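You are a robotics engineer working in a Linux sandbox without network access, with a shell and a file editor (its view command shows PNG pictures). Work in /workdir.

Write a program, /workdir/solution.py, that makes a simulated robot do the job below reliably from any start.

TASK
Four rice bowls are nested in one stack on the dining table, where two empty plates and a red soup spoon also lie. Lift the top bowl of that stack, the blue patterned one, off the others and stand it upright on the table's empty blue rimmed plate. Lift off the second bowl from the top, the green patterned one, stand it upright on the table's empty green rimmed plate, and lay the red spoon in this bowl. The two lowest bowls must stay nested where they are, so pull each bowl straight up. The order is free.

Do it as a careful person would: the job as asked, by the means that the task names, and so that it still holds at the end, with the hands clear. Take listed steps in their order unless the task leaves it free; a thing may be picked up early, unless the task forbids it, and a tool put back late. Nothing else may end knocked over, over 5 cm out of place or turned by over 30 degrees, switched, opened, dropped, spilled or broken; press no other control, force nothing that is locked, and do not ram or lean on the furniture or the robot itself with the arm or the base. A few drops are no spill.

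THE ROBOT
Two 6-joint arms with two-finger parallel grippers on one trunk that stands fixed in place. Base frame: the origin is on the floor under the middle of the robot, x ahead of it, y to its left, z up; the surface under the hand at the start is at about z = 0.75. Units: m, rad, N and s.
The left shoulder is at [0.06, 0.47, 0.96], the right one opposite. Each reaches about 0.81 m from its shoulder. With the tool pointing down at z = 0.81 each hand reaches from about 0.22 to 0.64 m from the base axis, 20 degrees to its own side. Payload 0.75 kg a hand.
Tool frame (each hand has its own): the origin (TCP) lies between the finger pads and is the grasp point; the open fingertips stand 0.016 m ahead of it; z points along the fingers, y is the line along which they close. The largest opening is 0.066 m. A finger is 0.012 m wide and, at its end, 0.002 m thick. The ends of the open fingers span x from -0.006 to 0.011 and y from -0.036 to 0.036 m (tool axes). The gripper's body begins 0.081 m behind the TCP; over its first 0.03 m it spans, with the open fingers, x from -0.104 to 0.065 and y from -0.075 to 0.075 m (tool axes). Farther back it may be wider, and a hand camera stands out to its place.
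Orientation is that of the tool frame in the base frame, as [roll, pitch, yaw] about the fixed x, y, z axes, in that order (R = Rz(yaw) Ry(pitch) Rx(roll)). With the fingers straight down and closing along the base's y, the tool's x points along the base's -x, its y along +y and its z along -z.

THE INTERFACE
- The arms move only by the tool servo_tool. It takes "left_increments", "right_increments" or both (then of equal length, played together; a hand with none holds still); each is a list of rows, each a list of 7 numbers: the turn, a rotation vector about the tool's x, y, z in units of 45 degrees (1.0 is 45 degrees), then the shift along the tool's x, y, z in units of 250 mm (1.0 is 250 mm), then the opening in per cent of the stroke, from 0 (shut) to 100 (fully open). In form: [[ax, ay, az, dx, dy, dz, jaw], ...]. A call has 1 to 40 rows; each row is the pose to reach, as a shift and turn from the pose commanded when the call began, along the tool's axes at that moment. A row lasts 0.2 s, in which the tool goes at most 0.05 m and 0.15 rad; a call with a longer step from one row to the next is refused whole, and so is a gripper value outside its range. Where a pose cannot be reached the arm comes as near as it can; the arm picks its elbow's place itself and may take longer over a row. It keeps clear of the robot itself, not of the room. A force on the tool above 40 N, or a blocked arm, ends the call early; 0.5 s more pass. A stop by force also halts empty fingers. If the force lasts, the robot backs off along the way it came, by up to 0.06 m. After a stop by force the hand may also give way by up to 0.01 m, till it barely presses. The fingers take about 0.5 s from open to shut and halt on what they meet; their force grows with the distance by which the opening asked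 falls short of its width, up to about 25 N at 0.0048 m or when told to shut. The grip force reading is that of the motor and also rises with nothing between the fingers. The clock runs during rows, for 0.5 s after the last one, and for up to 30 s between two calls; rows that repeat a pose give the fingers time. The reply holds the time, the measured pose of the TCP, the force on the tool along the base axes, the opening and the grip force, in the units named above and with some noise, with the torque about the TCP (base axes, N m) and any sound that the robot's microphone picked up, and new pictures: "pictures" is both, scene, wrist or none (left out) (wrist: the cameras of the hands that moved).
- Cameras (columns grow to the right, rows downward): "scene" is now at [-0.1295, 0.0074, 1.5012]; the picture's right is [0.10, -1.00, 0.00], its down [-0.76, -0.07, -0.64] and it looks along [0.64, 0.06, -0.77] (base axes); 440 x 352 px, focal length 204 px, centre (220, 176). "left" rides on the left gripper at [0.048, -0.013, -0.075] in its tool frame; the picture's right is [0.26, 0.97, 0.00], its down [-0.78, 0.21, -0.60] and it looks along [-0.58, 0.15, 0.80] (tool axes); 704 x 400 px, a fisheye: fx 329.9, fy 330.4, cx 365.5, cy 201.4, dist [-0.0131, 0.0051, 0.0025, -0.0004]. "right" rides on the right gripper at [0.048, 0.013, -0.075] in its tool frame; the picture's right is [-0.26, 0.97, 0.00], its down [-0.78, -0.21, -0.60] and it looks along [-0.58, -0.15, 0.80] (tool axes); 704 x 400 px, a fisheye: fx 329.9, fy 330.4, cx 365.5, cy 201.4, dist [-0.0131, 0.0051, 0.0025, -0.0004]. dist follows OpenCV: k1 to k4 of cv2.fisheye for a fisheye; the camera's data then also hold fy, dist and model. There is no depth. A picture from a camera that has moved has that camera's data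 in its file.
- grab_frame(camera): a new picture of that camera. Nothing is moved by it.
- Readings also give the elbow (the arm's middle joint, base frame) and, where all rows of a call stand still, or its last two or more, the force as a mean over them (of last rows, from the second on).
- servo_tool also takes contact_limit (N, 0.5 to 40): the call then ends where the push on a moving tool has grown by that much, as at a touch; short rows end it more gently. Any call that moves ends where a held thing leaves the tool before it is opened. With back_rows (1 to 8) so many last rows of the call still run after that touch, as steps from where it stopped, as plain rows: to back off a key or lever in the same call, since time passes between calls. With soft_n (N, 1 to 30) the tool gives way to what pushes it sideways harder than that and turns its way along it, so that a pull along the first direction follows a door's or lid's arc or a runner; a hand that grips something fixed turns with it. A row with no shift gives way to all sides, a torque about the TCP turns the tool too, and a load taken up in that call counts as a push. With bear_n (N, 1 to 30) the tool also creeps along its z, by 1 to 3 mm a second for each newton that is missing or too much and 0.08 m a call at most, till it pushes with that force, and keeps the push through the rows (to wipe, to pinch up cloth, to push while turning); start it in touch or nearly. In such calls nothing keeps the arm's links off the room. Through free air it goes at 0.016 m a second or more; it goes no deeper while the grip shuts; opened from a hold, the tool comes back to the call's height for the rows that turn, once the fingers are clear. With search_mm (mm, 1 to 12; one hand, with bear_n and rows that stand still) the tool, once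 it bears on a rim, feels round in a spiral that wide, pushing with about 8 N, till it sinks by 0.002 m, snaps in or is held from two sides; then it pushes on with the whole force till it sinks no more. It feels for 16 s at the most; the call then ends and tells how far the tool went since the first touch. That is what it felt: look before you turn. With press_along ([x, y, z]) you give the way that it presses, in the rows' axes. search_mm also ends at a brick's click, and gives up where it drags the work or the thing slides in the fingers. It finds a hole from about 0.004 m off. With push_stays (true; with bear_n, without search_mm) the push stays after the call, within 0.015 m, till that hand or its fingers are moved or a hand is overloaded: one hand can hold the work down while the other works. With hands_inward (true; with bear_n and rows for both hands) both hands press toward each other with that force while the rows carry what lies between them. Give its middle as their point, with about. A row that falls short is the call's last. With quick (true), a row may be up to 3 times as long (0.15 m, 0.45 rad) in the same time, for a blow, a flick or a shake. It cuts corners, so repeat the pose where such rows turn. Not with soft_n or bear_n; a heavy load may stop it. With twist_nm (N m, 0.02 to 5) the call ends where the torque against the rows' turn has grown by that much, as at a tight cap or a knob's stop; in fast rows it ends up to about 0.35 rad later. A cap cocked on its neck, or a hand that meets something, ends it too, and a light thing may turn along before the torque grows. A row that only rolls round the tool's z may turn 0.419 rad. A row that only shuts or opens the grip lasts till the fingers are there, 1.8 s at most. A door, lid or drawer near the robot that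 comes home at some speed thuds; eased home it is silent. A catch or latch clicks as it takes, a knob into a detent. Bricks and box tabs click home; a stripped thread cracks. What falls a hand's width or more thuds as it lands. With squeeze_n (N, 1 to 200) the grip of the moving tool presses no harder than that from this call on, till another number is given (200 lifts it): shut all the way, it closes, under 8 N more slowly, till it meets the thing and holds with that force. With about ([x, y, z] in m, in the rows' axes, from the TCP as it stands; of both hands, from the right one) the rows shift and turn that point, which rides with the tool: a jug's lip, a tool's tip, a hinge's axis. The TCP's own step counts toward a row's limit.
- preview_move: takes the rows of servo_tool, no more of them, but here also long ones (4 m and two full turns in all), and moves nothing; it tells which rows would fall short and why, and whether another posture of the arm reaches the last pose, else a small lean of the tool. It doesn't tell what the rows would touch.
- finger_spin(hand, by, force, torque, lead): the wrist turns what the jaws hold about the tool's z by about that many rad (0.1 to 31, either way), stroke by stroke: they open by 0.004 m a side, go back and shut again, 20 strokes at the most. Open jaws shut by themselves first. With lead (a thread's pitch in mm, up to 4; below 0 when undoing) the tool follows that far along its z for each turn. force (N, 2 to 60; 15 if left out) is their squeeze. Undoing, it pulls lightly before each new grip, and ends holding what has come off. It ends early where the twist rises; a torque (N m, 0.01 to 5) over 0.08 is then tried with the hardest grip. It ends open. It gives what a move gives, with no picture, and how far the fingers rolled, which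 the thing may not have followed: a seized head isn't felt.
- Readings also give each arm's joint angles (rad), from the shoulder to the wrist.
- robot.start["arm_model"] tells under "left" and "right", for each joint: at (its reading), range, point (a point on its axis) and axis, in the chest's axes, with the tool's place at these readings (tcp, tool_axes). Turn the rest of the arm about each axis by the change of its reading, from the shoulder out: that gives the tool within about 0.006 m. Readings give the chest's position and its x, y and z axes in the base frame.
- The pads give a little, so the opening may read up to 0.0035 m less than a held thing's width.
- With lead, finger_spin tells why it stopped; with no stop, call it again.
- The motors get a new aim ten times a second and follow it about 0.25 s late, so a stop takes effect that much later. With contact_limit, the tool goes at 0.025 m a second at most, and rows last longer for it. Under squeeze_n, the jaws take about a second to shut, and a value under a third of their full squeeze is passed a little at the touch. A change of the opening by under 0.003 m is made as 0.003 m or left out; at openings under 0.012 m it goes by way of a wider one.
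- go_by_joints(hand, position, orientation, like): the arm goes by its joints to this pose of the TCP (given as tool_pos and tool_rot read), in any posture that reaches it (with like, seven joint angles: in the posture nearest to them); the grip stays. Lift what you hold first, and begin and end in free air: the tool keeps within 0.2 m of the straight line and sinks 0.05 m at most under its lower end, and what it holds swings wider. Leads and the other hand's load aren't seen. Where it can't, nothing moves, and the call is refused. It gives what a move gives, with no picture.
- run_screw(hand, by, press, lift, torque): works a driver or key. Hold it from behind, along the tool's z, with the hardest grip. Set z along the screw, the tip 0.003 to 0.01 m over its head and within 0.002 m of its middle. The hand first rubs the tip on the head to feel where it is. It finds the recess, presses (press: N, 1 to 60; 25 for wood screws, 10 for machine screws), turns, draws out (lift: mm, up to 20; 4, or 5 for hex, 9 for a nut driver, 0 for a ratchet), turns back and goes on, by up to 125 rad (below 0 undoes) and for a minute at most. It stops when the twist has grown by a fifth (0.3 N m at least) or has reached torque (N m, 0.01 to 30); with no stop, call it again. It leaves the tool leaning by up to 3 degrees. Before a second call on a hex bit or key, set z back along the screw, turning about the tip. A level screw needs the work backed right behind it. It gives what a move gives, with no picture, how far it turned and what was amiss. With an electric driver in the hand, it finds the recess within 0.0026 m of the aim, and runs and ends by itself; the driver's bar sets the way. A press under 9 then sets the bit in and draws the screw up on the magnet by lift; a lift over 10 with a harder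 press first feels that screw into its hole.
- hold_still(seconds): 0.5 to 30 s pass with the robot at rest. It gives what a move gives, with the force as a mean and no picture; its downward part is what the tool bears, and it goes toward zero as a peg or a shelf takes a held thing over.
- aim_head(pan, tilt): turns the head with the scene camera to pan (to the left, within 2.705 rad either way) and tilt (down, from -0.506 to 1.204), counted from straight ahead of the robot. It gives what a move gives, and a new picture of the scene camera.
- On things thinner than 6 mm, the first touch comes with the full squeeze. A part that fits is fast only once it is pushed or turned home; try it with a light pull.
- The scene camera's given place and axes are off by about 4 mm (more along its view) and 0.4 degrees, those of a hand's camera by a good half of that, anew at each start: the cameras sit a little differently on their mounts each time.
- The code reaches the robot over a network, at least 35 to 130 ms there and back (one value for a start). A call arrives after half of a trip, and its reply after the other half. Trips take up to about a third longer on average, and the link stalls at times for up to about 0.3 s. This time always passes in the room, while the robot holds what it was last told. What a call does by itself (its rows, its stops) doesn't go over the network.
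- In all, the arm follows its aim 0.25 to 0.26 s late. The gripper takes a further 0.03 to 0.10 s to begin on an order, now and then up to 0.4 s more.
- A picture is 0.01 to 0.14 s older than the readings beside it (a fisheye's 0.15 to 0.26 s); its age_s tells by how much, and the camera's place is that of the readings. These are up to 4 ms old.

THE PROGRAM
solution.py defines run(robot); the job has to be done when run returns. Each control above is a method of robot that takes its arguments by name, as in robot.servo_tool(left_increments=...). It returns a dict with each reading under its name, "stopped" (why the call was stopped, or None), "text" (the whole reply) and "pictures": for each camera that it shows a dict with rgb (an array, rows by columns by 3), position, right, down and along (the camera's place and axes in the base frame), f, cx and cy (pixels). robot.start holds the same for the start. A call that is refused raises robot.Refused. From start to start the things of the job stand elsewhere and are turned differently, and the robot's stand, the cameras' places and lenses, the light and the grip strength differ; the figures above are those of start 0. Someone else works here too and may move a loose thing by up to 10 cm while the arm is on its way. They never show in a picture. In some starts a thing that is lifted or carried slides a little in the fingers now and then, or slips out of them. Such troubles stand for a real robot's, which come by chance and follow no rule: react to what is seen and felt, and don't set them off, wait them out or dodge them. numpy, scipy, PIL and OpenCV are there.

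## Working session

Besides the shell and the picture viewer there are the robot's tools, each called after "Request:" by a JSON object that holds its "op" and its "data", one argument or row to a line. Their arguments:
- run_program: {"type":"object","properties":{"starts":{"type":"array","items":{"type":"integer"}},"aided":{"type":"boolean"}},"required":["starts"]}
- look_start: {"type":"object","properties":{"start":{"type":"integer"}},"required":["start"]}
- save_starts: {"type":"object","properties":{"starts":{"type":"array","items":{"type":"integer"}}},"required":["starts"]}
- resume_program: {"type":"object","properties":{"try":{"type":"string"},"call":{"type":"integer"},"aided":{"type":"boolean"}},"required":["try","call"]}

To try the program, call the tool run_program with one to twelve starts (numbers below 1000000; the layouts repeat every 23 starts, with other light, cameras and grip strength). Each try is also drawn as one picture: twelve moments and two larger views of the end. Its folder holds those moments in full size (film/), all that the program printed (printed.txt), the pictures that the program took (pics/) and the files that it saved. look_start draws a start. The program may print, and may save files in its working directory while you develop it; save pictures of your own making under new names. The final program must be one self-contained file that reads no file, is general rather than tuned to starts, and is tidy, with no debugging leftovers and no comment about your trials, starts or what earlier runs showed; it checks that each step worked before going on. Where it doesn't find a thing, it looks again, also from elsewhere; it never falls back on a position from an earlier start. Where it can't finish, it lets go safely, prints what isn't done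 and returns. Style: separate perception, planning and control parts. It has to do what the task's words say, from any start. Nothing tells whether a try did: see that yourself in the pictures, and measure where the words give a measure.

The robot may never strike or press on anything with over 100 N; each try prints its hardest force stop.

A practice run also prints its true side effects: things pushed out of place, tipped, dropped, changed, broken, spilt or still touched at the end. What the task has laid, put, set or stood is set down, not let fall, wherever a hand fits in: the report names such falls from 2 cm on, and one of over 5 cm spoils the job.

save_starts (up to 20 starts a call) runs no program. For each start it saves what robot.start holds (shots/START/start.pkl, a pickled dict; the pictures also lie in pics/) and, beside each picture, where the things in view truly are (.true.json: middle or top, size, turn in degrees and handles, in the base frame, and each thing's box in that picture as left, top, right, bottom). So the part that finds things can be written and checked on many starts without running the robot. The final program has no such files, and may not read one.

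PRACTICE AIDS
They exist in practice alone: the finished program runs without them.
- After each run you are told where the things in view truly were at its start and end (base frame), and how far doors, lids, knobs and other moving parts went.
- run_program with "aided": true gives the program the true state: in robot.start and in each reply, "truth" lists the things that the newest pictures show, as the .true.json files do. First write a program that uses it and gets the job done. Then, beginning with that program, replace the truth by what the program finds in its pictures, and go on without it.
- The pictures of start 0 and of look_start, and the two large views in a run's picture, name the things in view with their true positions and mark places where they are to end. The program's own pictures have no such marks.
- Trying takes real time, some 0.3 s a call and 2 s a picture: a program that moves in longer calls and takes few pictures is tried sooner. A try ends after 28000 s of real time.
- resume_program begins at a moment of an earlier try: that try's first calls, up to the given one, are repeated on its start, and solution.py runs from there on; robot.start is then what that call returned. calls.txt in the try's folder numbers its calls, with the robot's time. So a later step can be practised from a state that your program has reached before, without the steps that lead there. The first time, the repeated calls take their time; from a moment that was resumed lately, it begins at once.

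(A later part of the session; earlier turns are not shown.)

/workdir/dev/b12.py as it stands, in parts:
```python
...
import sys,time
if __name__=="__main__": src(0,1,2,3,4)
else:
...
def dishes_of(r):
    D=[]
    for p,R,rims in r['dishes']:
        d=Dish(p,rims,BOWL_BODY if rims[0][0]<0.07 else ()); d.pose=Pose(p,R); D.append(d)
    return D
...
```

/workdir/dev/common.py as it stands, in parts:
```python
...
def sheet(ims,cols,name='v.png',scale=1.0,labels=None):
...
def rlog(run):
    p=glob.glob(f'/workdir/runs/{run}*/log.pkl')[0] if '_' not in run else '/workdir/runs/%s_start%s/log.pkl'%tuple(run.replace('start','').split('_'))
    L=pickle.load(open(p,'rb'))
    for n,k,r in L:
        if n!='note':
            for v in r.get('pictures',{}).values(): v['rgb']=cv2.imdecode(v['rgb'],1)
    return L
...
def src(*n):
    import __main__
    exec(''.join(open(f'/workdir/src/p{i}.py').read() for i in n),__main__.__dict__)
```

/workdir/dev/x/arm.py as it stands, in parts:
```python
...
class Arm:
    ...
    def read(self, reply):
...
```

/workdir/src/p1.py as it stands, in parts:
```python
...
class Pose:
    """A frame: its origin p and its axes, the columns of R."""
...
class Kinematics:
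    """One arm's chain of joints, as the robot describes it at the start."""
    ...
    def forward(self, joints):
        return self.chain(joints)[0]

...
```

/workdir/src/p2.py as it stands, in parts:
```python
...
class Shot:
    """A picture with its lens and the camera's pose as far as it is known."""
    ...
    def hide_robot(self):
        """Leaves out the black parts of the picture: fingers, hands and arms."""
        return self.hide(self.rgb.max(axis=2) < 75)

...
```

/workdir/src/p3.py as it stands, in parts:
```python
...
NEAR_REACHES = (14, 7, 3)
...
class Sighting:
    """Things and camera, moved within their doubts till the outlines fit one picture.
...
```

Request:
{"op": "run_program", "data": {
  "starts": [23,24,25,26,27,28,29,30,31,32,33,34],
  "aided": true
}}

```text
start 23: the program ran to its end; ended at 96 s after 60 calls; force stops 0; side effects: none; picture: runs/027_start23/film.png
truly, at the start (base frame, m): blue flower rice bowl middle [0.42, 0.01, 0.81], turned 90.0 degrees; blue rimmed side plate middle [0.415, -0.155, 0.761], turned 90.0 degrees; green flower rice bowl middle [0.42, 0.01, 0.789], turned 90.0 degrees; green rimmed side plate middle [0.415, 0.18, 0.761], turned 90.0 degrees; melamine soup spoon middle [0.571, 0.139, 0.763], turned -90.0 degrees; red blessing rice bowl middle [0.42, 0.01, 0.8], turned 90.0 degrees; brown blessing rice bowl middle [0.42, 0.01, 0.779], turned 90.0 degrees; china soup spoon middle [0.428, -0.26, 0.763], turned -180.0 degrees; gas can lock lever middle [0.607, -0.082, 0.803], slid to 0.0 (shut 0.0, open 0.025); red lacquer chopstick middle [0.47, 0.296, 0.753], turned -180.0 degrees; red lacquer chopstick middle [0.47, 0.31, 0.753], turned -180.0 degrees; cassette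 stove knob middle [0.609, -0.14, 0.79], turned to 0.0 degrees (shut 0.0, open 160.0)
truly, at the end (base frame, m): blue flower rice bowl middle [0.417, -0.004, 0.833], turned 94.0 degrees; blue rimmed side plate middle [0.415, -0.155, 0.761], turned 90.0 degrees; green flower rice bowl middle [0.419, 0.008, 0.789], turned 90.0 degrees; green rimmed side plate middle [0.415, 0.18, 0.761], turned 90.0 degrees; melamine soup spoon middle [0.571, 0.139, 0.763], turned -90.0 degrees; red blessing rice bowl middle [0.419, 0.008, 0.8], turned 90.0 degrees; brown blessing rice bowl middle [0.419, 0.008, 0.779], turned 90.0 degrees; china soup spoon middle [0.428, -0.26, 0.763], turned -180.0 degrees; red lacquer chopstick middle [0.47, 0.31, 0.753], turned -180.0 degrees; red lacquer chopstick middle [0.47, 0.296, 0.753], turned -180.0 degrees; bamboo chopstick middle [0.47, -0.49, 0.753], turned -180.0 degrees; bamboo chopstick middle [0.47, -0.504, 0.753], turned -180.0 degrees; china soup spoon middle [0.428, 0.54, 0.763], turned -180.0 degrees; green sauce dish middle [0.55, -0.29, 0.76], turned 90.0 degrees; brown sauce dish middle [0.55, 0.51, 0.76], turned 90.0 degrees; cassette stove knob middle [0.609, -0.14, 0.79], turned to 0.0 degrees (shut 0.0, open 160.0)
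truly, parts that move: gas can lock lever slides from 0 (shut) to 25 (open) mm: 0 at the start, 0 to 0 on the way, 0 at the end; cassette stove knob turns from 0 (shut) to 160 (open) degrees: 0 at the start, 0 to 0 on the way, 0 at the end
Stopped: test.
Not done: the blue bowl upright on the blue rimmed plate.
Not done: the green bowl upright on the green rimmed plate.
Not done: the red spoon in the green bowl.

start 24: the program ran to its end; ended at 105 s after 70 calls; force stops 0; side effects: guest bowl blue tipped; picture: runs/027_start24/film.png
truly, at the start (base frame, m): blue flower rice bowl middle [0.47, 0.06, 0.81], turned 89.0 degrees; blue rimmed side plate middle [0.465, -0.105, 0.761], turned 90.0 degrees; green flower rice bowl middle [0.47, 0.06, 0.789], turned 90.0 degrees; green rimmed side plate middle [0.441, 0.248, 0.761], turned 89.0 degrees; melamine soup spoon middle [0.594, 0.074, 0.763], turned 174.0 degrees; red blessing rice bowl middle [0.47, 0.06, 0.8], turned 90.0 degrees; brown blessing rice bowl middle [0.47, 0.06, 0.779], turned 90.0 degrees; red lacquer chopstick middle [0.52, 0.346, 0.753], turned -180.0 degrees; china soup spoon middle [0.478, -0.21, 0.763], turned -180.0 degrees; red lacquer chopstick middle [0.52, 0.36, 0.753], turned -180.0 degrees
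truly, at the end (base frame, m): blue flower rice bowl middle [0.465, 0.046, 0.833], turned 93.0 degrees; blue rimmed side plate middle [0.465, -0.105, 0.761], turned 90.0 degrees; green flower rice bowl middle [0.468, 0.058, 0.789], turned 90.0 degrees; green rimmed side plate middle [0.441, 0.248, 0.761], turned 89.0 degrees; melamine soup spoon middle [0.594, 0.074, 0.763], turned 174.0 degrees; red blessing rice bowl middle [0.468, 0.058, 0.8], turned 90.0 degrees; brown blessing rice bowl middle [0.468, 0.058, 0.779], turned 90.0 degrees; red lacquer chopstick middle [0.52, 0.346, 0.753], turned -180.0 degrees; red lacquer chopstick middle [0.52, 0.36, 0.753], turned -180.0 degrees; bamboo chopstick middle [0.52, -0.44, 0.753], turned -180.0 degrees; bamboo chopstick middle [0.52, -0.454, 0.753], turned -180.0 degrees; china soup spoon middle [0.478, -0.21, 0.763], turned -180.0 degrees; china soup spoon middle [0.478, 0.59, 0.763], turned -180.0 degrees; green sauce dish middle [0.6, -0.24, 0.76], turned 90.0 degrees
truly, parts that move: gas can lock lever slides from 0 (shut) to 25 (open) mm: 0 at the start, 0 to 0 on the way, 0 at the end; cassette stove knob turns from 0 (shut) to 160 (open) degrees: 0 at the start, 0 to 0 on the way, 0 at the end
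Stopped: test.
Not done: the blue bowl upright on the blue rimmed plate.
Not done: the green bowl upright on the green rimmed plate.
Not done: the red spoon in the green bowl.

start 25: the program ran to its end; ended at 74 s after 41 calls; force stops 0; side effects: guest bowl blue was dropped, not set down; picture: runs/027_start25/film.png
truly, at the start (base frame, m): blue flower rice bowl middle [0.42, 0.01, 0.81], turned 90.0 degrees; blue rimmed side plate middle [0.415, -0.155, 0.761], turned 90.0 degrees; green flower rice bowl middle [0.42, 0.01, 0.789], turned 90.0 degrees; green rimmed side plate middle [0.415, 0.18, 0.761], turned 90.0 degrees; melamine soup spoon middle [0.542, 0.059, 0.763], turned -87.0 degrees; red blessing rice bowl middle [0.42, 0.01, 0.8], turned 90.0 degrees; brown blessing rice bowl middle [0.42, 0.01, 0.779], turned 90.0 degrees; china soup spoon middle [0.428, -0.26, 0.763], turned -180.0 degrees; gas can lock lever middle [0.607, -0.082, 0.803], slid to 0.0 (shut 0.0, open 0.025); cassette stove knob middle [0.609, -0.14, 0.79], turned to 0.0 degrees (shut 0.0, open 160.0); green sauce dish middle [0.55, -0.29, 0.76], turned 90.0 degrees; red lacquer chopstick middle [0.47, 0.296, 0.753], turned -180.0 degrees; red lacquer chopstick middle [0.47, 0.31, 0.753], turned -180.0 degrees; stove gas cartridge middle [0.755, -0.142, 0.855], turned -90.0 degrees
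truly, at the end (base frame, m): blue flower rice bowl middle [0.432, -0.158, 0.784], turned 67.0 degrees; blue rimmed side plate middle [0.415, -0.155, 0.761], turned 89.0 degrees; green flower rice bowl middle [0.418, 0.008, 0.789], turned 90.0 degrees; green rimmed side plate middle [0.415, 0.18, 0.761], turned 90.0 degrees; melamine soup spoon middle [0.542, 0.059, 0.763], turned -87.0 degrees; red blessing rice bowl middle [0.419, 0.008, 0.8], turned 90.0 degrees; brown blessing rice bowl middle [0.418, 0.008, 0.779], turned 90.0 degrees; china soup spoon middle [0.428, -0.26, 0.763], turned -180.0 degrees; red lacquer chopstick middle [0.47, 0.31, 0.753], turned -180.0 degrees; red lacquer chopstick middle [0.47, 0.296, 0.753], turned -180.0 degrees; bamboo chopstick middle [0.47, -0.49, 0.753], turned -180.0 degrees; bamboo chopstick middle [0.47, -0.504, 0.753], turned -180.0 degrees; china soup spoon middle [0.428, 0.54, 0.763], turned -180.0 degrees; green sauce dish middle [0.55, -0.29, 0.76], turned 90.0 degrees; brown sauce dish middle [0.55, 0.51, 0.76], turned 90.0 degrees; cassette stove knob middle [0.609, -0.14, 0.79], turned to 0.0 degrees (shut 0.0, open 160.0)
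truly, parts that move: gas can lock lever slides from 0 (shut) to 25 (open) mm: 0 at the start, 0 to 0 on the way, 0 at the end; cassette stove knob turns from 0 (shut) to 160 (open) degrees: 0 at the start, 0 to 0 on the way, 0 at the end
Stopped: test.
Not done: the blue bowl upright on the blue rimmed plate.
Not done: the green bowl upright on the green rimmed plate.
Not done: the red spoon in the green bowl.

start 26: the program ran to its end; ended at 74 s after 39 calls; force stops 0; side effects: guest bowl blue was dropped, not set down; picture: runs/027_start26/film.png
truly, at the start (base frame, m): blue flower rice bowl middle [0.37, 0.01, 0.81], turned 90.0 degrees; blue rimmed side plate middle [0.365, -0.155, 0.761], turned 90.0 degrees; green flower rice bowl middle [0.37, 0.01, 0.789], turned 90.0 degrees; green rimmed side plate middle [0.355, 0.196, 0.761], turned 87.0 degrees; melamine soup spoon middle [0.511, 0.11, 0.763], turned 106.0 degrees; red blessing rice bowl middle [0.37, 0.01, 0.8], turned 90.0 degrees; brown blessing rice bowl middle [0.37, 0.01, 0.779], turned 90.0 degrees; gas can lock lever middle [0.557, -0.082, 0.803], slid to 0.0 (shut 0.0, open 0.025); china soup spoon middle [0.378, -0.26, 0.763], turned -180.0 degrees; cassette stove knob middle [0.559, -0.14, 0.79], turned to 0.0 degrees (shut 0.0, open 160.0); red lacquer chopstick middle [0.42, 0.296, 0.753], turned -180.0 degrees; red lacquer chopstick middle [0.42, 0.31, 0.753], turned -180.0 degrees; green sauce dish middle [0.5, -0.29, 0.76], turned 90.0 degrees; stove gas cartridge middle [0.705, -0.142, 0.855], turned -90.0 degrees; clay hot pot middle [0.7, 0.02, 0.89], turned 180.0 degrees; cassette stove middle [0.7, -0.02, 0.802], turned -90.0 degrees
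truly, at the end (base frame, m): blue flower rice bowl middle [0.378, -0.15, 0.784], turned 132.0 degrees; blue rimmed side plate middle [0.365, -0.155, 0.761], turned 89.0 degrees; green flower rice bowl middle [0.369, 0.008, 0.789], turned 90.0 degrees; green rimmed side plate middle [0.355, 0.196, 0.761], turned 87.0 degrees; melamine soup spoon middle [0.511, 0.11, 0.763], turned 106.0 degrees; red blessing rice bowl middle [0.369, 0.008, 0.8], turned 90.0 degrees; brown blessing rice bowl middle [0.369, 0.008, 0.779], turned 90.0 degrees; china soup spoon middle [0.378, -0.26, 0.763], turned -180.0 degrees; red lacquer chopstick middle [0.42, 0.31, 0.753], turned -180.0 degrees; red lacquer chopstick middle [0.42, 0.296, 0.753], turned -180.0 degrees; bamboo chopstick middle [0.42, -0.49, 0.753], turned -180.0 degrees; bamboo chopstick middle [0.42, -0.504, 0.753], turned -180.0 degrees; china soup spoon middle [0.378, 0.54, 0.763], turned -180.0 degrees; green sauce dish middle [0.5, -0.29, 0.76], turned 90.0 degrees; brown sauce dish middle [0.5, 0.51, 0.76], turned 90.0 degrees; soy sauce cap middle [0.65, -0.52, 0.905], turned 110.0 degrees
truly, parts that move: gas can lock lever slides from 0 (shut) to 25 (open) mm: 0 at the start, 0 to 0 on the way, 0 at the end; cassette stove knob turns from 0 (shut) to 160 (open) degrees: 0 at the start, 0 to 0 on the way, 0 at the end
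Stopped: test.
Not done: the blue bowl upright on the blue rimmed plate.
Not done: the green bowl upright on the green rimmed plate.
Not done: the red spoon in the green bowl.

start 27: the program ran to its end; ended at 76 s after 40 calls; force stops 0; side effects: guest bowl blue tipped; guest bowl blue was dropped, not set down; picture: runs/027_start27/film.png
truly, at the start (base frame, m): blue flower rice bowl middle [0.42, 0.01, 0.81], turned 90.0 degrees; blue rimmed side plate middle [0.439, -0.147, 0.761], turned 4.0 degrees; green flower rice bowl middle [0.42, 0.01, 0.789], turned 90.0 degrees; green rimmed side plate middle [0.415, 0.18, 0.761], turned 90.0 degrees; melamine soup spoon middle [0.561, 0.141, 0.763], turned -56.0 degrees; red blessing rice bowl middle [0.42, 0.01, 0.8], turned 90.0 degrees; brown blessing rice bowl middle [0.42, 0.01, 0.779], turned 90.0 degrees; china soup spoon middle [0.428, -0.26, 0.763], turned -180.0 degrees; gas can lock lever middle [0.607, -0.082, 0.803], slid to 0.0 (shut 0.0, open 0.025); red lacquer chopstick middle [0.47, 0.296, 0.753], turned -180.0 degrees; red lacquer chopstick middle [0.47, 0.31, 0.753], turned -180.0 degrees; cassette stove knob middle [0.609, -0.14, 0.79], turned to 0.0 degrees (shut 0.0, open 160.0)
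truly, at the end (base frame, m): blue flower rice bowl middle [0.436, -0.155, 0.791], turned 97.0 degrees; blue rimmed side plate middle [0.439, -0.147, 0.761], turned 4.0 degrees; green flower rice bowl middle [0.419, 0.01, 0.789], turned 89.0 degrees; green rimmed side plate middle [0.415, 0.18, 0.761], turned 90.0 degrees; melamine soup spoon middle [0.561, 0.141, 0.763], turned -56.0 degrees; red blessing rice bowl middle [0.419, 0.009, 0.8], turned 89.0 degrees; brown blessing rice bowl middle [0.419, 0.01, 0.779], turned 89.0 degrees; china soup spoon middle [0.428, -0.26, 0.763], turned -180.0 degrees; red lacquer chopstick middle [0.47, 0.31, 0.753], turned -180.0 degrees; red lacquer chopstick middle [0.47, 0.296, 0.753], turned -180.0 degrees; bamboo chopstick middle [0.47, -0.49, 0.753], turned -180.0 degrees; bamboo chopstick middle [0.47, -0.504, 0.753], turned -180.0 degrees; china soup spoon middle [0.428, 0.54, 0.763], turned -180.0 degrees; green sauce dish middle [0.55, -0.29, 0.76], turned 90.0 degrees; brown sauce dish middle [0.55, 0.51, 0.76], turned 90.0 degrees; cassette stove knob middle [0.609, -0.14, 0.79], turned to 0.0 degrees (shut 0.0, open 160.0)
truly, parts that move: gas can lock lever slides from 0 (shut) to 25 (open) mm: 0 at the start, 0 to 0 on the way, 0 at the end; cassette stove knob turns from 0 (shut) to 160 (open) degrees: 0 at the start, 0 to 0 on the way, 0 at the end
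Stopped: test.
Not done: the blue bowl upright on the blue rimmed plate.
Not done: the green bowl upright on the green rimmed plate.
Not done: the red spoon in the green bowl.

start 28: the program ran to its end; ended at 76 s after 40 calls; force stops 0; side effects: guest bowl blue tipped; picture: runs/027_start28/film.png
truly, at the start (base frame, m): blue flower rice bowl middle [0.42, 0.01, 0.81], turned 90.0 degrees; blue rimmed side plate middle [0.415, -0.155, 0.761], turned 90.0 degrees; green flower rice bowl middle [0.42, 0.01, 0.789], turned 90.0 degrees; green rimmed side plate middle [0.447, 0.182, 0.761], turned 83.0 degrees; melamine soup spoon middle [0.535, 0.012, 0.763], turned -106.0 degrees; red blessing rice bowl middle [0.42, 0.01, 0.8], turned 90.0 degrees; brown blessing rice bowl middle [0.42, 0.01, 0.779], turned 90.0 degrees; red lacquer chopstick middle [0.47, 0.296, 0.753], turned -180.0 degrees; red lacquer chopstick middle [0.47, 0.31, 0.753], turned -180.0 degrees; china soup spoon middle [0.428, -0.26, 0.763], turned -180.0 degrees; gas can lock lever middle [0.607, -0.082, 0.803], slid to 0.0 (shut 0.0, open 0.025); cassette stove knob middle [0.609, -0.14, 0.79], turned to 0.0 degrees (shut 0.0, open 160.0); green sauce dish middle [0.55, -0.29, 0.76], turned 90.0 degrees; china soup spoon middle [0.428, 0.54, 0.763], turned -180.0 degrees; brown sauce dish middle [0.55, 0.51, 0.76], turned 90.0 degrees; clay hot pot middle [0.75, 0.02, 0.89], turned 180.0 degrees
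truly, at the end (base frame, m): blue flower rice bowl middle [0.431, -0.135, 0.791], turned 73.0 degrees; blue rimmed side plate middle [0.415, -0.156, 0.761], turned 91.0 degrees; green flower rice bowl middle [0.419, 0.009, 0.789], turned 91.0 degrees; green rimmed side plate middle [0.447, 0.182, 0.761], turned 83.0 degrees; melamine soup spoon middle [0.535, 0.012, 0.763], turned -106.0 degrees; red blessing rice bowl middle [0.419, 0.008, 0.8], turned 91.0 degrees; brown blessing rice bowl middle [0.419, 0.009, 0.779], turned 91.0 degrees; china soup spoon middle [0.428, -0.26, 0.763], turned -180.0 degrees; red lacquer chopstick middle [0.47, 0.31, 0.753], turned -180.0 degrees; red lacquer chopstick middle [0.47, 0.296, 0.753], turned -180.0 degrees; bamboo chopstick middle [0.47, -0.49, 0.753], turned -180.0 degrees; bamboo chopstick middle [0.47, -0.504, 0.753], turned -180.0 degrees; china soup spoon middle [0.428, 0.54, 0.763], turned -180.0 degrees; green sauce dish middle [0.55, -0.29, 0.76], turned 90.0 degrees; brown sauce dish middle [0.55, 0.51, 0.76], turned 90.0 degrees; cassette stove knob middle [0.609, -0.14, 0.79], turned to 0.0 degrees (shut 0.0, open 160.0)
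truly, parts that move: gas can lock lever slides from 0 (shut) to 25 (open) mm: 0 at the start, 0 to 0 on the way, 0 at the end; cassette stove knob turns from 0 (shut) to 160 (open) degrees: 0 at the start, 0 to 0 on the way, 0 at the end
Stopped: test.
Not done: the blue bowl upright on the blue rimmed plate.
Not done: the green bowl upright on the green rimmed plate.
Not done: the red spoon in the green bowl.

start 29: the program ran to its end; ended at 75 s after 39 calls; force stops 0; side effects: guest bowl blue was dropped, not set down; picture: runs/027_start29/film.png
truly, at the start (base frame, m): blue flower rice bowl middle [0.42, 0.06, 0.81], turned 90.0 degrees; blue rimmed side plate middle [0.415, -0.105, 0.761], turned 90.0 degrees; green flower rice bowl middle [0.42, 0.06, 0.789], turned 90.0 degrees; green rimmed side plate middle [0.415, 0.23, 0.761], turned 90.0 degrees; melamine soup spoon middle [0.553, 0.217, 0.763], turned 126.0 degrees; red blessing rice bowl middle [0.42, 0.06, 0.8], turned 90.0 degrees; brown blessing rice bowl middle [0.42, 0.06, 0.779], turned 90.0 degrees; china soup spoon middle [0.428, -0.21, 0.763], turned -180.0 degrees; gas can lock lever middle [0.607, -0.032, 0.803], slid to 0.0 (shut 0.0, open 0.025); cassette stove knob middle [0.609, -0.09, 0.79], turned to 0.0 degrees (shut 0.0, open 160.0); red lacquer chopstick middle [0.47, 0.346, 0.753], turned -180.0 degrees; red lacquer chopstick middle [0.47, 0.36, 0.753], turned -180.0 degrees; green sauce dish middle [0.55, -0.24, 0.76], turned 90.0 degrees; clay hot pot middle [0.75, 0.07, 0.89], turned -180.0 degrees; stove gas cartridge middle [0.755, -0.092, 0.855], turned -90.0 degrees
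truly, at the end (base frame, m): blue flower rice bowl middle [0.428, -0.112, 0.784], turned 88.0 degrees; blue rimmed side plate middle [0.415, -0.105, 0.761], turned 90.0 degrees; green flower rice bowl middle [0.419, 0.059, 0.789], turned 90.0 degrees; green rimmed side plate middle [0.415, 0.23, 0.761], turned 90.0 degrees; melamine soup spoon middle [0.553, 0.217, 0.763], turned 126.0 degrees; red blessing rice bowl middle [0.419, 0.059, 0.8], turned 90.0 degrees; brown blessing rice bowl middle [0.419, 0.059, 0.779], turned 90.0 degrees; red lacquer chopstick middle [0.47, 0.346, 0.753], turned -180.0 degrees; red lacquer chopstick middle [0.47, 0.36, 0.753], turned -180.0 degrees; bamboo chopstick middle [0.47, -0.44, 0.753], turned -180.0 degrees; bamboo chopstick middle [0.47, -0.454, 0.753], turned -180.0 degrees; china soup spoon middle [0.428, -0.21, 0.763], turned -180.0 degrees; green sauce dish middle [0.55, -0.24, 0.76], turned 90.0 degrees; china soup spoon middle [0.428, 0.59, 0.763], turned -180.0 degrees; brown sauce dish middle [0.55, 0.56, 0.76], turned 90.0 degrees; soy sauce cap middle [0.7, -0.47, 0.905], turned 110.0 degrees
truly, parts that move: gas can lock lever slides from 0 (shut) to 25 (open) mm: 0 at the start, 0 to 0 on the way, 0 at the end; cassette stove knob turns from 0 (shut) to 160 (open) degrees: 0 at the start, 0 to 0 on the way, 0 at the end
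Stopped: test.
Not done: the blue bowl upright on the blue rimmed plate.
Not done: the green bowl upright on the green rimmed plate.
Not done: the red spoon in the green bowl.

start 30: the program ran to its end; ended at 74 s after 39 calls; force stops 0; side effects: none; picture: runs/027_start30/film.png
truly, at the start (base frame, m): blue flower rice bowl middle [0.42, 0.01, 0.81], turned 90.0 degrees; blue rimmed side plate middle [0.415, -0.155, 0.761], turned 90.0 degrees; green flower rice bowl middle [0.42, 0.01, 0.789], turned 90.0 degrees; green rimmed side plate middle [0.407, 0.175, 0.761], turned 98.0 degrees; melamine soup spoon middle [0.559, -0.028, 0.763], turned -103.0 degrees; red blessing rice bowl middle [0.42, 0.01, 0.8], turned 90.0 degrees; brown blessing rice bowl middle [0.42, 0.01, 0.779], turned 90.0 degrees; red lacquer chopstick middle [0.47, 0.296, 0.753], turned -180.0 degrees; red lacquer chopstick middle [0.47, 0.31, 0.753], turned -180.0 degrees; china soup spoon middle [0.428, -0.26, 0.763], turned -180.0 degrees; gas can lock lever middle [0.607, -0.082, 0.803], slid to 0.0 (shut 0.0, open 0.025); cassette stove knob middle [0.609, -0.14, 0.79], turned to 0.0 degrees (shut 0.0, open 160.0)
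truly, at the end (base frame, m): blue flower rice bowl middle [0.418, 0.007, 0.81], turned 91.0 degrees; blue rimmed side plate middle [0.415, -0.155, 0.761], turned 90.0 degrees; green flower rice bowl middle [0.418, 0.007, 0.789], turned 91.0 degrees; green rimmed side plate middle [0.407, 0.175, 0.761], turned 98.0 degrees; melamine soup spoon middle [0.559, -0.028, 0.763], turned -103.0 degrees; red blessing rice bowl middle [0.418, 0.007, 0.8], turned 91.0 degrees; brown blessing rice bowl middle [0.418, 0.007, 0.779], turned 91.0 degrees; china soup spoon middle [0.428, -0.26, 0.763], turned -180.0 degrees; red lacquer chopstick middle [0.47, 0.31, 0.753], turned -180.0 degrees; red lacquer chopstick middle [0.47, 0.296, 0.753], turned -180.0 degrees; bamboo chopstick middle [0.47, -0.49, 0.753], turned -180.0 degrees; bamboo chopstick middle [0.47, -0.504, 0.753], turned -180.0 degrees; china soup spoon middle [0.428, 0.54, 0.763], turned -180.0 degrees; green sauce dish middle [0.55, -0.29, 0.76], turned 90.0 degrees; brown sauce dish middle [0.55, 0.51, 0.76], turned 90.0 degrees; cassette stove knob middle [0.609, -0.14, 0.79], turned to 0.0 degrees (shut 0.0, open 160.0)
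truly, parts that move: gas can lock lever slides from 0 (shut) to 25 (open) mm: 0 at the start, 0 to 0 on the way, 0 at the end; cassette stove knob turns from 0 (shut) to 160 (open) degrees: 0 at the start, 0 to 0 on the way, 0 at the end
Stopped: the thing slipped from the right hand.
Not done: the blue bowl upright on the blue rimmed plate.
Not done: the green bowl upright on the green rimmed plate.
Not done: the red spoon in the green bowl.

start 31: the program ran to its end; ended at 110 s after 71 calls; force stops 0; side effects: guest bowl red was to be left alone; picture: runs/027_start31/film.png
truly, at the start (base frame, m): blue flower rice bowl middle [0.42, 0.01, 0.81], turned 90.0 degrees; blue rimmed side plate middle [0.434, -0.142, 0.761], turned -91.0 degrees; green flower rice bowl middle [0.42, 0.01, 0.789], turned 90.0 degrees; green rimmed side plate middle [0.415, 0.18, 0.761], turned 90.0 degrees; melamine soup spoon middle [0.534, 0.085, 0.763], turned -102.0 degrees; red blessing rice bowl middle [0.42, 0.01, 0.8], turned 90.0 degrees; brown blessing rice bowl middle [0.42, 0.01, 0.779], turned 90.0 degrees; red lacquer chopstick middle [0.47, 0.296, 0.753], turned -180.0 degrees; red lacquer chopstick middle [0.47, 0.31, 0.753], turned -180.0 degrees; china soup spoon middle [0.428, -0.26, 0.763], turned -180.0 degrees; gas can lock lever middle [0.607, -0.082, 0.803], slid to 0.0 (shut 0.0, open 0.025); clay hot pot middle [0.75, 0.02, 0.89], turned -180.0 degrees; cassette stove knob middle [0.609, -0.14, 0.79], turned to 0.0 degrees (shut 0.0, open 160.0); china soup spoon middle [0.428, 0.54, 0.763], turned -180.0 degrees; brown sauce dish middle [0.55, 0.51, 0.76], turned 90.0 degrees
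truly, at the end (base frame, m): blue flower rice bowl middle [0.434, -0.145, 0.784], turned 89.0 degrees; blue rimmed side plate middle [0.434, -0.142, 0.761], turned -91.0 degrees; green flower rice bowl middle [0.418, 0.006, 0.789], turned 89.0 degrees; green rimmed side plate middle [0.415, 0.18, 0.761], turned 90.0 degrees; melamine soup spoon middle [0.534, 0.085, 0.763], turned -102.0 degrees; red blessing rice bowl middle [0.42, -0.007, 0.824], turned 76.0 degrees; brown blessing rice bowl middle [0.418, 0.006, 0.779], turned 89.0 degrees; china soup spoon middle [0.428, -0.26, 0.763], turned -180.0 degrees; red lacquer chopstick middle [0.47, 0.31, 0.753], turned -180.0 degrees; red lacquer chopstick middle [0.47, 0.296, 0.753], turned -180.0 degrees; bamboo chopstick middle [0.47, -0.49, 0.753], turned -180.0 degrees; bamboo chopstick middle [0.47, -0.504, 0.753], turned -180.0 degrees; china soup spoon middle [0.428, 0.54, 0.763], turned -180.0 degrees; green sauce dish middle [0.55, -0.29, 0.76], turned 90.0 degrees; brown sauce dish middle [0.55, 0.51, 0.76], turned 90.0 degrees; cassette stove knob middle [0.609, -0.14, 0.79], turned to 0.0 degrees (shut 0.0, open 160.0)
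truly, parts that move: gas can lock lever slides from 0 (shut) to 25 (open) mm: 0 at the start, 0 to 0 on the way, 0 at the end; cassette stove knob turns from 0 (shut) to 160 (open) degrees: 0 at the start, 0 to 0 on the way, 0 at the end
Note: from the top the bowls are blue, red, green, brown; the red one is lifted aside and then nested in the lowest one.
Stopped: test.
Not done: the bowl that was lifted aside nested in the stack again.
Not done: the green bowl upright on the green rimmed plate.
Not done: the red spoon in the green bowl.

start 32: the program ran to its end; ended at 134 s after 91 calls; force stops 0; side effects: guest bowl red tipped; guest bowl red was pushed out of place; guest bowl red was to be left alone; picture: runs/027_start32/film.png
truly, at the start (base frame, m): blue flower rice bowl middle [0.42, 0.06, 0.81], turned 90.0 degrees; blue rimmed side plate middle [0.415, -0.105, 0.761], turned 90.0 degrees; green flower rice bowl middle [0.42, 0.06, 0.789], turned 90.0 degrees; green rimmed side plate middle [0.415, 0.23, 0.761], turned 90.0 degrees; melamine soup spoon middle [0.534, 0.048, 0.763], turned -114.0 degrees; red blessing rice bowl middle [0.42, 0.06, 0.8], turned 90.0 degrees; brown blessing rice bowl middle [0.42, 0.06, 0.779], turned 90.0 degrees; china soup spoon middle [0.428, -0.21, 0.763], turned -180.0 degrees; gas can lock lever middle [0.607, -0.032, 0.803], slid to 0.0 (shut 0.0, open 0.025); green sauce dish middle [0.55, -0.24, 0.76], turned 90.0 degrees; cassette stove knob middle [0.609, -0.09, 0.79], turned to 0.0 degrees (shut 0.0, open 160.0); bamboo chopstick middle [0.47, -0.44, 0.753], turned -180.0 degrees; bamboo chopstick middle [0.47, -0.454, 0.753], turned -180.0 degrees; stove gas cartridge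 middle [0.755, -0.092, 0.855], turned -90.0 degrees
truly, at the end (base frame, m): blue flower rice bowl middle [0.423, -0.128, 0.784], turned 98.0 degrees; blue rimmed side plate middle [0.415, -0.105, 0.761], turned 90.0 degrees; green flower rice bowl middle [0.417, 0.054, 0.789], turned 90.0 degrees; green rimmed side plate middle [0.415, 0.23, 0.761], turned 90.0 degrees; melamine soup spoon middle [0.534, 0.048, 0.763], turned -114.0 degrees; red blessing rice bowl middle [0.191, 0.023, 0.068], turned 112.0 degrees; brown blessing rice bowl middle [0.417, 0.054, 0.779], turned 90.0 degrees; red lacquer chopstick middle [0.47, 0.36, 0.753], turned -180.0 degrees; red lacquer chopstick middle [0.47, 0.346, 0.753], turned -180.0 degrees; bamboo chopstick middle [0.47, -0.44, 0.753], turned -180.0 degrees; bamboo chopstick middle [0.47, -0.454, 0.753], turned -180.0 degrees; china soup spoon middle [0.428, -0.21, 0.763], turned -180.0 degrees; green sauce dish middle [0.55, -0.24, 0.76], turned 90.0 degrees; china soup spoon middle [0.428, 0.59, 0.763], turned -180.0 degrees; brown sauce dish middle [0.55, 0.56, 0.76], turned 90.0 degrees; soy sauce cap middle [0.7, -0.47, 0.905], turned 110.0 degrees
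truly, parts that move: gas can lock lever slides from 0 (shut) to 25 (open) mm: 0 at the start, 0 to 0 on the way, 0 at the end; cassette stove knob turns from 0 (shut) to 160 (open) degrees: 0 at the start, 0 to 0 on the way, 0 at the end
Note: from the top the bowls are blue, red, green, brown; the red one is lifted aside and then nested in the lowest one.
Stopped: test.
Not done: the bowl that was lifted aside nested in the stack again.
Not done: the green bowl upright on the green rimmed plate.
Not done: the red spoon in the green bowl.

start 33: the program ran to its end; ended at 72 s after 39 calls; force stops 0; side effects: none; picture: runs/027_start33/film.png
truly, at the start (base frame, m): blue flower rice bowl middle [0.42, 0.06, 0.81], turned 89.0 degrees; blue rimmed side plate middle [0.415, -0.105, 0.761], turned 90.0 degrees; green flower rice bowl middle [0.42, 0.06, 0.789], turned 90.0 degrees; green rimmed side plate middle [0.405, 0.226, 0.761], turned 78.0 degrees; melamine soup spoon middle [0.539, 0.241, 0.763], turned 93.0 degrees; red blessing rice bowl middle [0.42, 0.06, 0.8], turned 90.0 degrees; brown blessing rice bowl middle [0.42, 0.06, 0.779], turned 90.0 degrees; china soup spoon middle [0.428, -0.21, 0.763], turned -180.0 degrees; gas can lock lever middle [0.607, -0.032, 0.803], slid to 0.0 (shut 0.0, open 0.025); cassette stove knob middle [0.609, -0.09, 0.79], turned to 0.0 degrees (shut 0.0, open 160.0); green sauce dish middle [0.55, -0.24, 0.76], turned 90.0 degrees; red lacquer chopstick middle [0.47, 0.346, 0.753], turned -180.0 degrees; red lacquer chopstick middle [0.47, 0.36, 0.753], turned -180.0 degrees; stove gas cartridge middle [0.755, -0.092, 0.855], turned -90.0 degrees; clay hot pot middle [0.75, 0.07,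 0.89], turned 180.0 degrees
truly, at the end (base frame, m): blue flower rice bowl middle [0.419, 0.059, 0.81], turned 90.0 degrees; blue rimmed side plate middle [0.415, -0.105, 0.761], turned 90.0 degrees; green flower rice bowl middle [0.419, 0.059, 0.789], turned 90.0 degrees; green rimmed side plate middle [0.405, 0.226, 0.761], turned 78.0 degrees; melamine soup spoon middle [0.539, 0.241, 0.763], turned 93.0 degrees; red blessing rice bowl middle [0.419, 0.059, 0.8], turned 90.0 degrees; brown blessing rice bowl middle [0.419, 0.059, 0.779], turned 90.0 degrees; red lacquer chopstick middle [0.47, 0.346, 0.753], turned -180.0 degrees; red lacquer chopstick middle [0.47, 0.36, 0.753], turned -180.0 degrees; bamboo chopstick middle [0.47, -0.44, 0.753], turned -180.0 degrees; bamboo chopstick middle [0.47, -0.454, 0.753], turned -180.0 degrees; china soup spoon middle [0.428, -0.21, 0.763], turned -180.0 degrees; green sauce dish middle [0.55, -0.24, 0.76], turned 90.0 degrees; china soup spoon middle [0.428, 0.59, 0.763], turned -180.0 degrees; brown sauce dish middle [0.55, 0.56, 0.76], turned 90.0 degrees; soy sauce cap middle [0.7, -0.47, 0.905], turned 110.0 degrees
truly, parts that move: gas can lock lever slides from 0 (shut) to 25 (open) mm: 0 at the start, 0 to 0 on the way, 0 at the end; cassette stove knob turns from 0 (shut) to 160 (open) degrees: 0 at the start, 0 to 0 on the way, 0 at the end
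Stopped: the thing slipped from the right hand.
Not done: the blue bowl upright on the blue rimmed plate.
Not done: the green bowl upright on the green rimmed plate.
Not done: the red spoon in the green bowl.

start 34: the program ran to its end; ended at 106 s after 62 calls; force stops 0; side effects: guest bowl red was to be left alone; picture: runs/027_start34/film.png
truly, at the start (base frame, m): blue flower rice bowl middle [0.37, 0.01, 0.81], turned 90.0 degrees; blue rimmed side plate middle [0.365, -0.155, 0.761], turned 90.0 degrees; green flower rice bowl middle [0.37, 0.01, 0.789], turned 90.0 degrees; green rimmed side plate middle [0.365, 0.18, 0.761], turned 90.0 degrees; melamine soup spoon middle [0.512, 0.08, 0.763], turned 75.0 degrees; red blessing rice bowl middle [0.37, 0.01, 0.8], turned 90.0 degrees; brown blessing rice bowl middle [0.37, 0.01, 0.779], turned 90.0 degrees; red lacquer chopstick middle [0.42, 0.296, 0.753], turned -180.0 degrees; red lacquer chopstick middle [0.42, 0.31, 0.753], turned -180.0 degrees; gas can lock lever middle [0.557, -0.082, 0.803], slid to 0.0 (shut 0.0, open 0.025); china soup spoon middle [0.378, -0.26, 0.763], turned -180.0 degrees; cassette stove knob middle [0.559, -0.14, 0.79], turned to 0.0 degrees (shut 0.0, open 160.0); clay hot pot middle [0.7, 0.02, 0.89], turned 180.0 degrees; green sauce dish middle [0.5, -0.29, 0.76], turned 90.0 degrees; cassette stove middle [0.7, -0.02, 0.802], turned -90.0 degrees
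truly, at the end (base frame, m): blue flower rice bowl middle [0.369, -0.15, 0.784], turned 93.0 degrees; blue rimmed side plate middle [0.365, -0.155, 0.761], turned 90.0 degrees; green flower rice bowl middle [0.368, 0.006, 0.789], turned 89.0 degrees; green rimmed side plate middle [0.365, 0.18, 0.761], turned 90.0 degrees; melamine soup spoon middle [0.512, 0.08, 0.763], turned 75.0 degrees; red blessing rice bowl middle [0.369, -0.15, 0.794], turned 93.0 degrees; brown blessing rice bowl middle [0.368, 0.006, 0.779], turned 89.0 degrees; china soup spoon middle [0.378, -0.26, 0.763], turned -180.0 degrees; red lacquer chopstick middle [0.42, 0.31, 0.753], turned -180.0 degrees; red lacquer chopstick middle [0.42, 0.296, 0.753], turned -180.0 degrees; bamboo chopstick middle [0.42, -0.49, 0.753], turned -180.0 degrees; bamboo chopstick middle [0.42, -0.504, 0.753], turned -180.0 degrees; green sauce dish middle [0.5, -0.29, 0.76], turned 90.0 degrees; china soup spoon middle [0.378, 0.54, 0.763], turned -180.0 degrees; brown sauce dish middle [0.5, 0.51, 0.76], turned 90.0 degrees; soy sauce cap middle [0.65, -0.52, 0.905], turned 110.0 degrees
truly, parts that move: gas can lock lever slides from 0 (shut) to 25 (open) mm: 0 at the start, 0 to 0 on the way, 0 at the end; cassette stove knob turns from 0 (shut) to 160 (open) degrees: 0 at the start, 0 to 0 on the way, 0 at the end
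Note: from the top the bowls are blue, red, green, brown; the red one is lifted aside and then nested in the lowest one.
Stopped: test.
Not done: the bowl that was lifted aside nested in the stack again.
Not done: the green bowl upright on the green rimmed plate.
Not done: the red spoon in the green bowl.
```

```bash
cd /workdir/dev; python3 - <<'E'
from common import *
np.set_printoptions(precision=3,suppress=True,linewidth=200)
for run in ('024_9','027_30','027_33','022_5','019_5','017_5','017_4'):
    L=rlog(run)
    for i,(n,k,r) in enumerate(L):
        if n=='servo_tool' and 'left the tool' in (r.get('stopped') or ''):
            side='left' if 'left_increments' in k else 'right'
            prev=[x for x in L[:i] if x[0]=='servo_tool'][-2:]
            print(run,i,r['stopped'][:17],'of',len(k[side+'_increments']),'t',[p[2]['time'] for p in prev],r['time'],[np.array(p[2][side+'_tool_pos']) for p in prev],np.array(r[side+'_tool_pos']))
ims=[];lab=[]
for s in (23,24,31,27,28,25):
    L=rlog(f'027_{s}'); idx=[i for i,(n,k,r) in enumerate(L) if n=='note' and k[0]=='survey']
    name='red bless' if s>30 else 'blue flower'
    print(s,[t for n,k,r in L[idx[0]-1:] if n!='note' for t in r.get('truth',[]) if t['name'].startswith(name)][-1],len(idx))
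    if s in(23,27,28):
        for i in (idx[0],idx[1],idx[3]): ims.append(list(L[i-1][2]['pictures'].values())[0]['rgb']); lab.append(f'{s}:{i}')
sheet(ims,3,scale=.75,labels=lab)
E
```

```text
024_9 39 stopped in row 4  of 17 t [36.4, 38.4] 40.2 [array([0.391, 0.017, 0.845]), array([0.392, 0.015, 0.856])] [0.392 0.015 0.91 ]
027_30 32 stopped in row 5  of 13 t [30.3, 32.4] 33.9 [array([ 0.397, -0.04 ,  0.845]), array([ 0.396, -0.043,  0.862])] [ 0.397 -0.044  0.915]
027_33 32 stopped in row 4  of 16 t [28.7, 30.7] 32.2 [array([0.396, 0.015, 0.847]), array([0.396, 0.014, 0.863])] [0.397 0.013 0.919]
022_5 84 stopped in row 4  of 5 t [85.5, 88.7] 90.7 [array([ 0.401, -0.046,  0.858]), array([ 0.392, -0.207,  0.897])] [ 0.392 -0.206  0.969]
019_5 126 stopped in row 4  of 4 t [101.7, 103.7] 105.6 [array([ 0.372, -0.187,  0.806]), array([ 0.372, -0.185,  0.838])] [ 0.371 -0.184  0.87 ]
017_5 39 stopped in row 5  of 6 t [37.4, 39.4] 41.4 [array([ 0.386, -0.035,  0.848]), array([ 0.386, -0.035,  0.866])] [ 0.387 -0.033  0.916]
017_4 93 stopped in row 6  of 8 t [75.7, 77.4] 79.7 [array([ 0.389, -0.04 ,  0.85 ]), array([ 0.391, -0.04 ,  0.906])] [ 0.393 -0.142  0.904]
23 {'name': 'blue flower rice bowl', 'centre': [0.417, -0.004, 0.833], 'size': [0.114, 0.114, 0.057], 'yaw': 94.0, 'tilt': 37, 'foot_top_z': [0.769, 0.897]} 6
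24 {'name': 'blue flower rice bowl', 'centre': [0.465, 0.046, 0.833], 'size': [0.114, 0.114, 0.057], 'yaw': 93.0, 'tilt': 37, 'foot_top_z': [0.769, 0.898]} 6
31 {'name': 'red blessing rice bowl', 'centre': [0.42, -0.007, 0.824], 'size': [0.114, 0.114, 0.057], 'yaw': 76.0, 'tilt': 37, 'foot_top_z': [0.754, 0.893]} 6
27 {'name': 'blue flower rice bowl', 'centre': [0.436, -0.155, 0.791], 'size': [0.114, 0.114, 0.057], 'yaw': 97.0, 'tilt': 50, 'foot_top_z': [0.722, 0.861]} 6
28 {'name': 'blue flower rice bowl', 'centre': [0.431, -0.135, 0.791], 'size': [0.114, 0.114, 0.057], 'yaw': 73.0, 'tilt': 50, 'foot_top_z': [0.712, 0.87]} 6
25 {'name': 'blue flower rice bowl', 'centre': [0.432, -0.158, 0.784], 'size': [0.114, 0.114, 0.057], 'yaw': 67.0, 'tilt': 0, 'foot_top_z': [0.755, 0.812]} 6
```

View /workdir/dev/v.png

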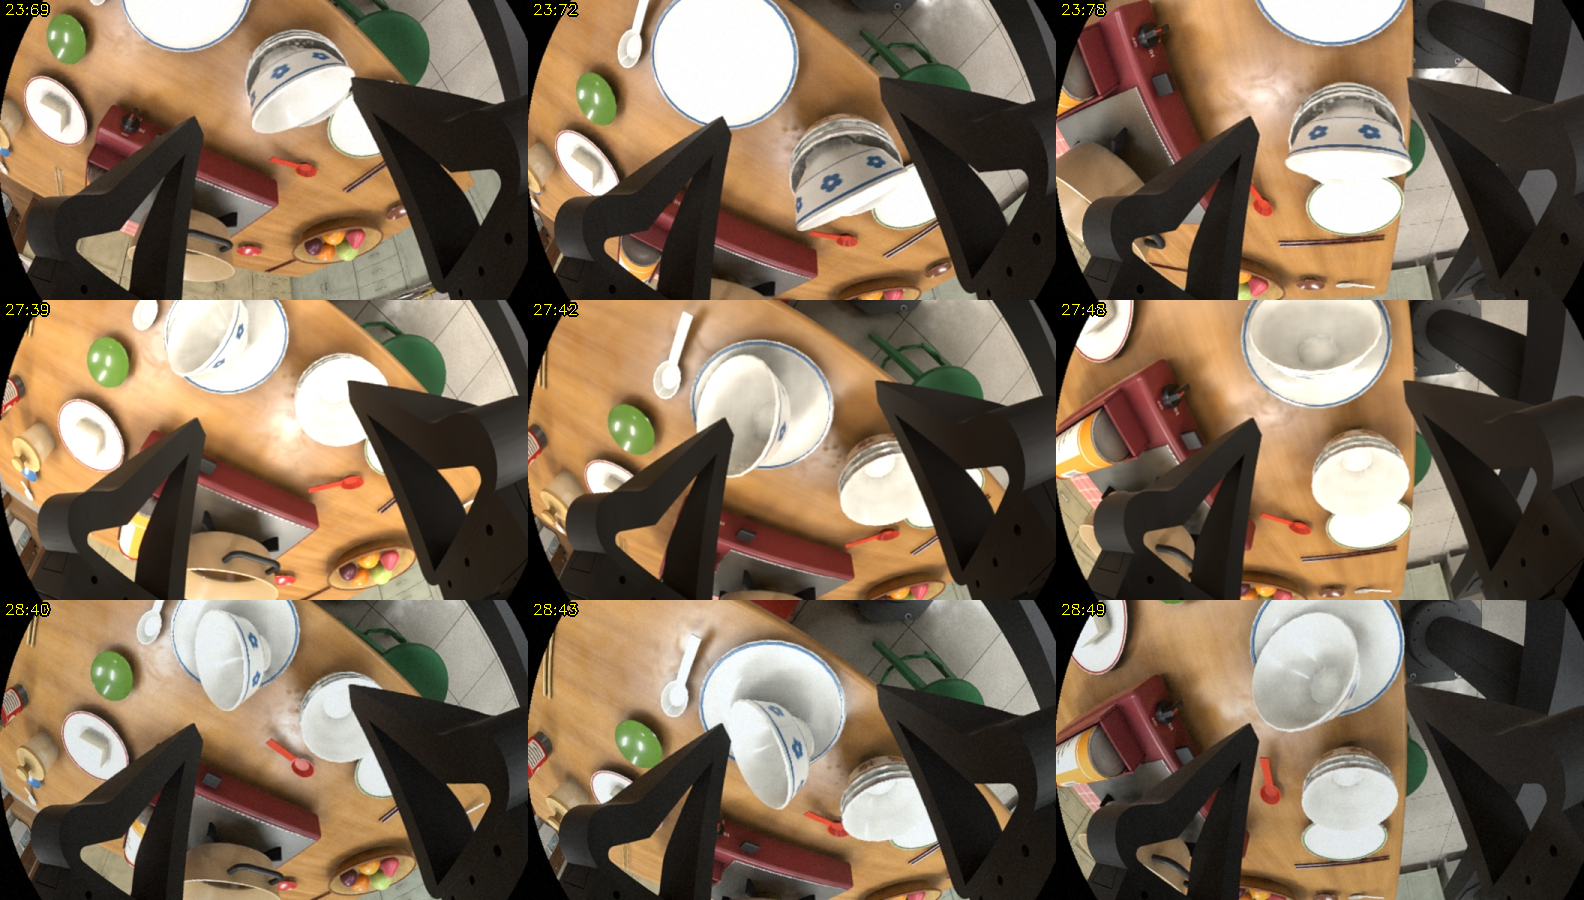

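```bash
cd /workdir; cat > src/p3b.py <<'E'


# ======================================================================================
# Perception: a bowl that has fallen
# ======================================================================================

def edge_nearness(shot, known):
    """How far each pixel is from an edge of white china, but for the outlines of the known dishes."""
    light = cv2.GaussianBlur(shot.rgb[..., 2], (0, 0), 1.2)
    edges = cv2.Canny(light, 12, 28, L2gradient=True) > 0
    china = cv2.morphologyEx((shot.paleness > -30).astype(np.uint8), cv2.MORPH_OPEN, np.ones((5, 5)))
    edges &= cv2.dilate(china, np.ones((5, 5))) > 0
    return cv2.distanceTransform((~edges | (shot.hidden > 0)).astype(np.uint8), cv2.DIST_L2, 3)
E
mv src/p3b.py dev/x/p3b.py
cat > dev/r1.py <<'E'
from common import *
import sys,time
src(0,1,2,3,4)
from b12 import dishes_of
def views(run):
    L=rlog(run); S=[]
    for i,(n,k,r) in enumerate(L):
        if n=='note' and k[0]=='survey':
            K=Kinematics(L[0][2],k[1]); D=dishes_of(r); seat=Pose(*r['seat']); root=np.linalg.cholesky(r['doubt'])
            cam=lambda e: K.forward(r['joints']+r['offset']+root@e)@seat
            shot=Shot(list(L[i-1][2]['pictures'].values())[0],Pose(*r['shot'])).hide_robot()
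            plates=[d for d in D if not d.body]
            seen=Sighting(shot,plates,cam,NEAR_REACHES,screens=[d for d in D if d.body])
            if any(map(seen.shows,plates)): shot.camera=cam(seen.camera_error)
            S.append(shot); at=r['at']; last=i
    tr={t['name'][:3]:t for n,k,r in L[last-1:] if n!='note' for t in r.get('truth',[]) if 'rice' in t['name']}
    return S,D,at,tr
if __name__=='__main__':
    exec(open('x/p3b.py').read())
    ims=[]
    for run,j in (('027_23',0),('027_27',1),('027_28',1),('027_27',3),('027_30',1),('027_25',1)):
        S,D,at,tr=views(run); d=edge_nearness(S[j],D); im=S[j].rgb.copy(); im[d==0]=(255,0,255); ims.append(im[:300,100:630])
    sheet(ims,3)
E
cd dev; OMP_NUM_THREADS=1 python3 r1.py
```

```text
(no output)
```

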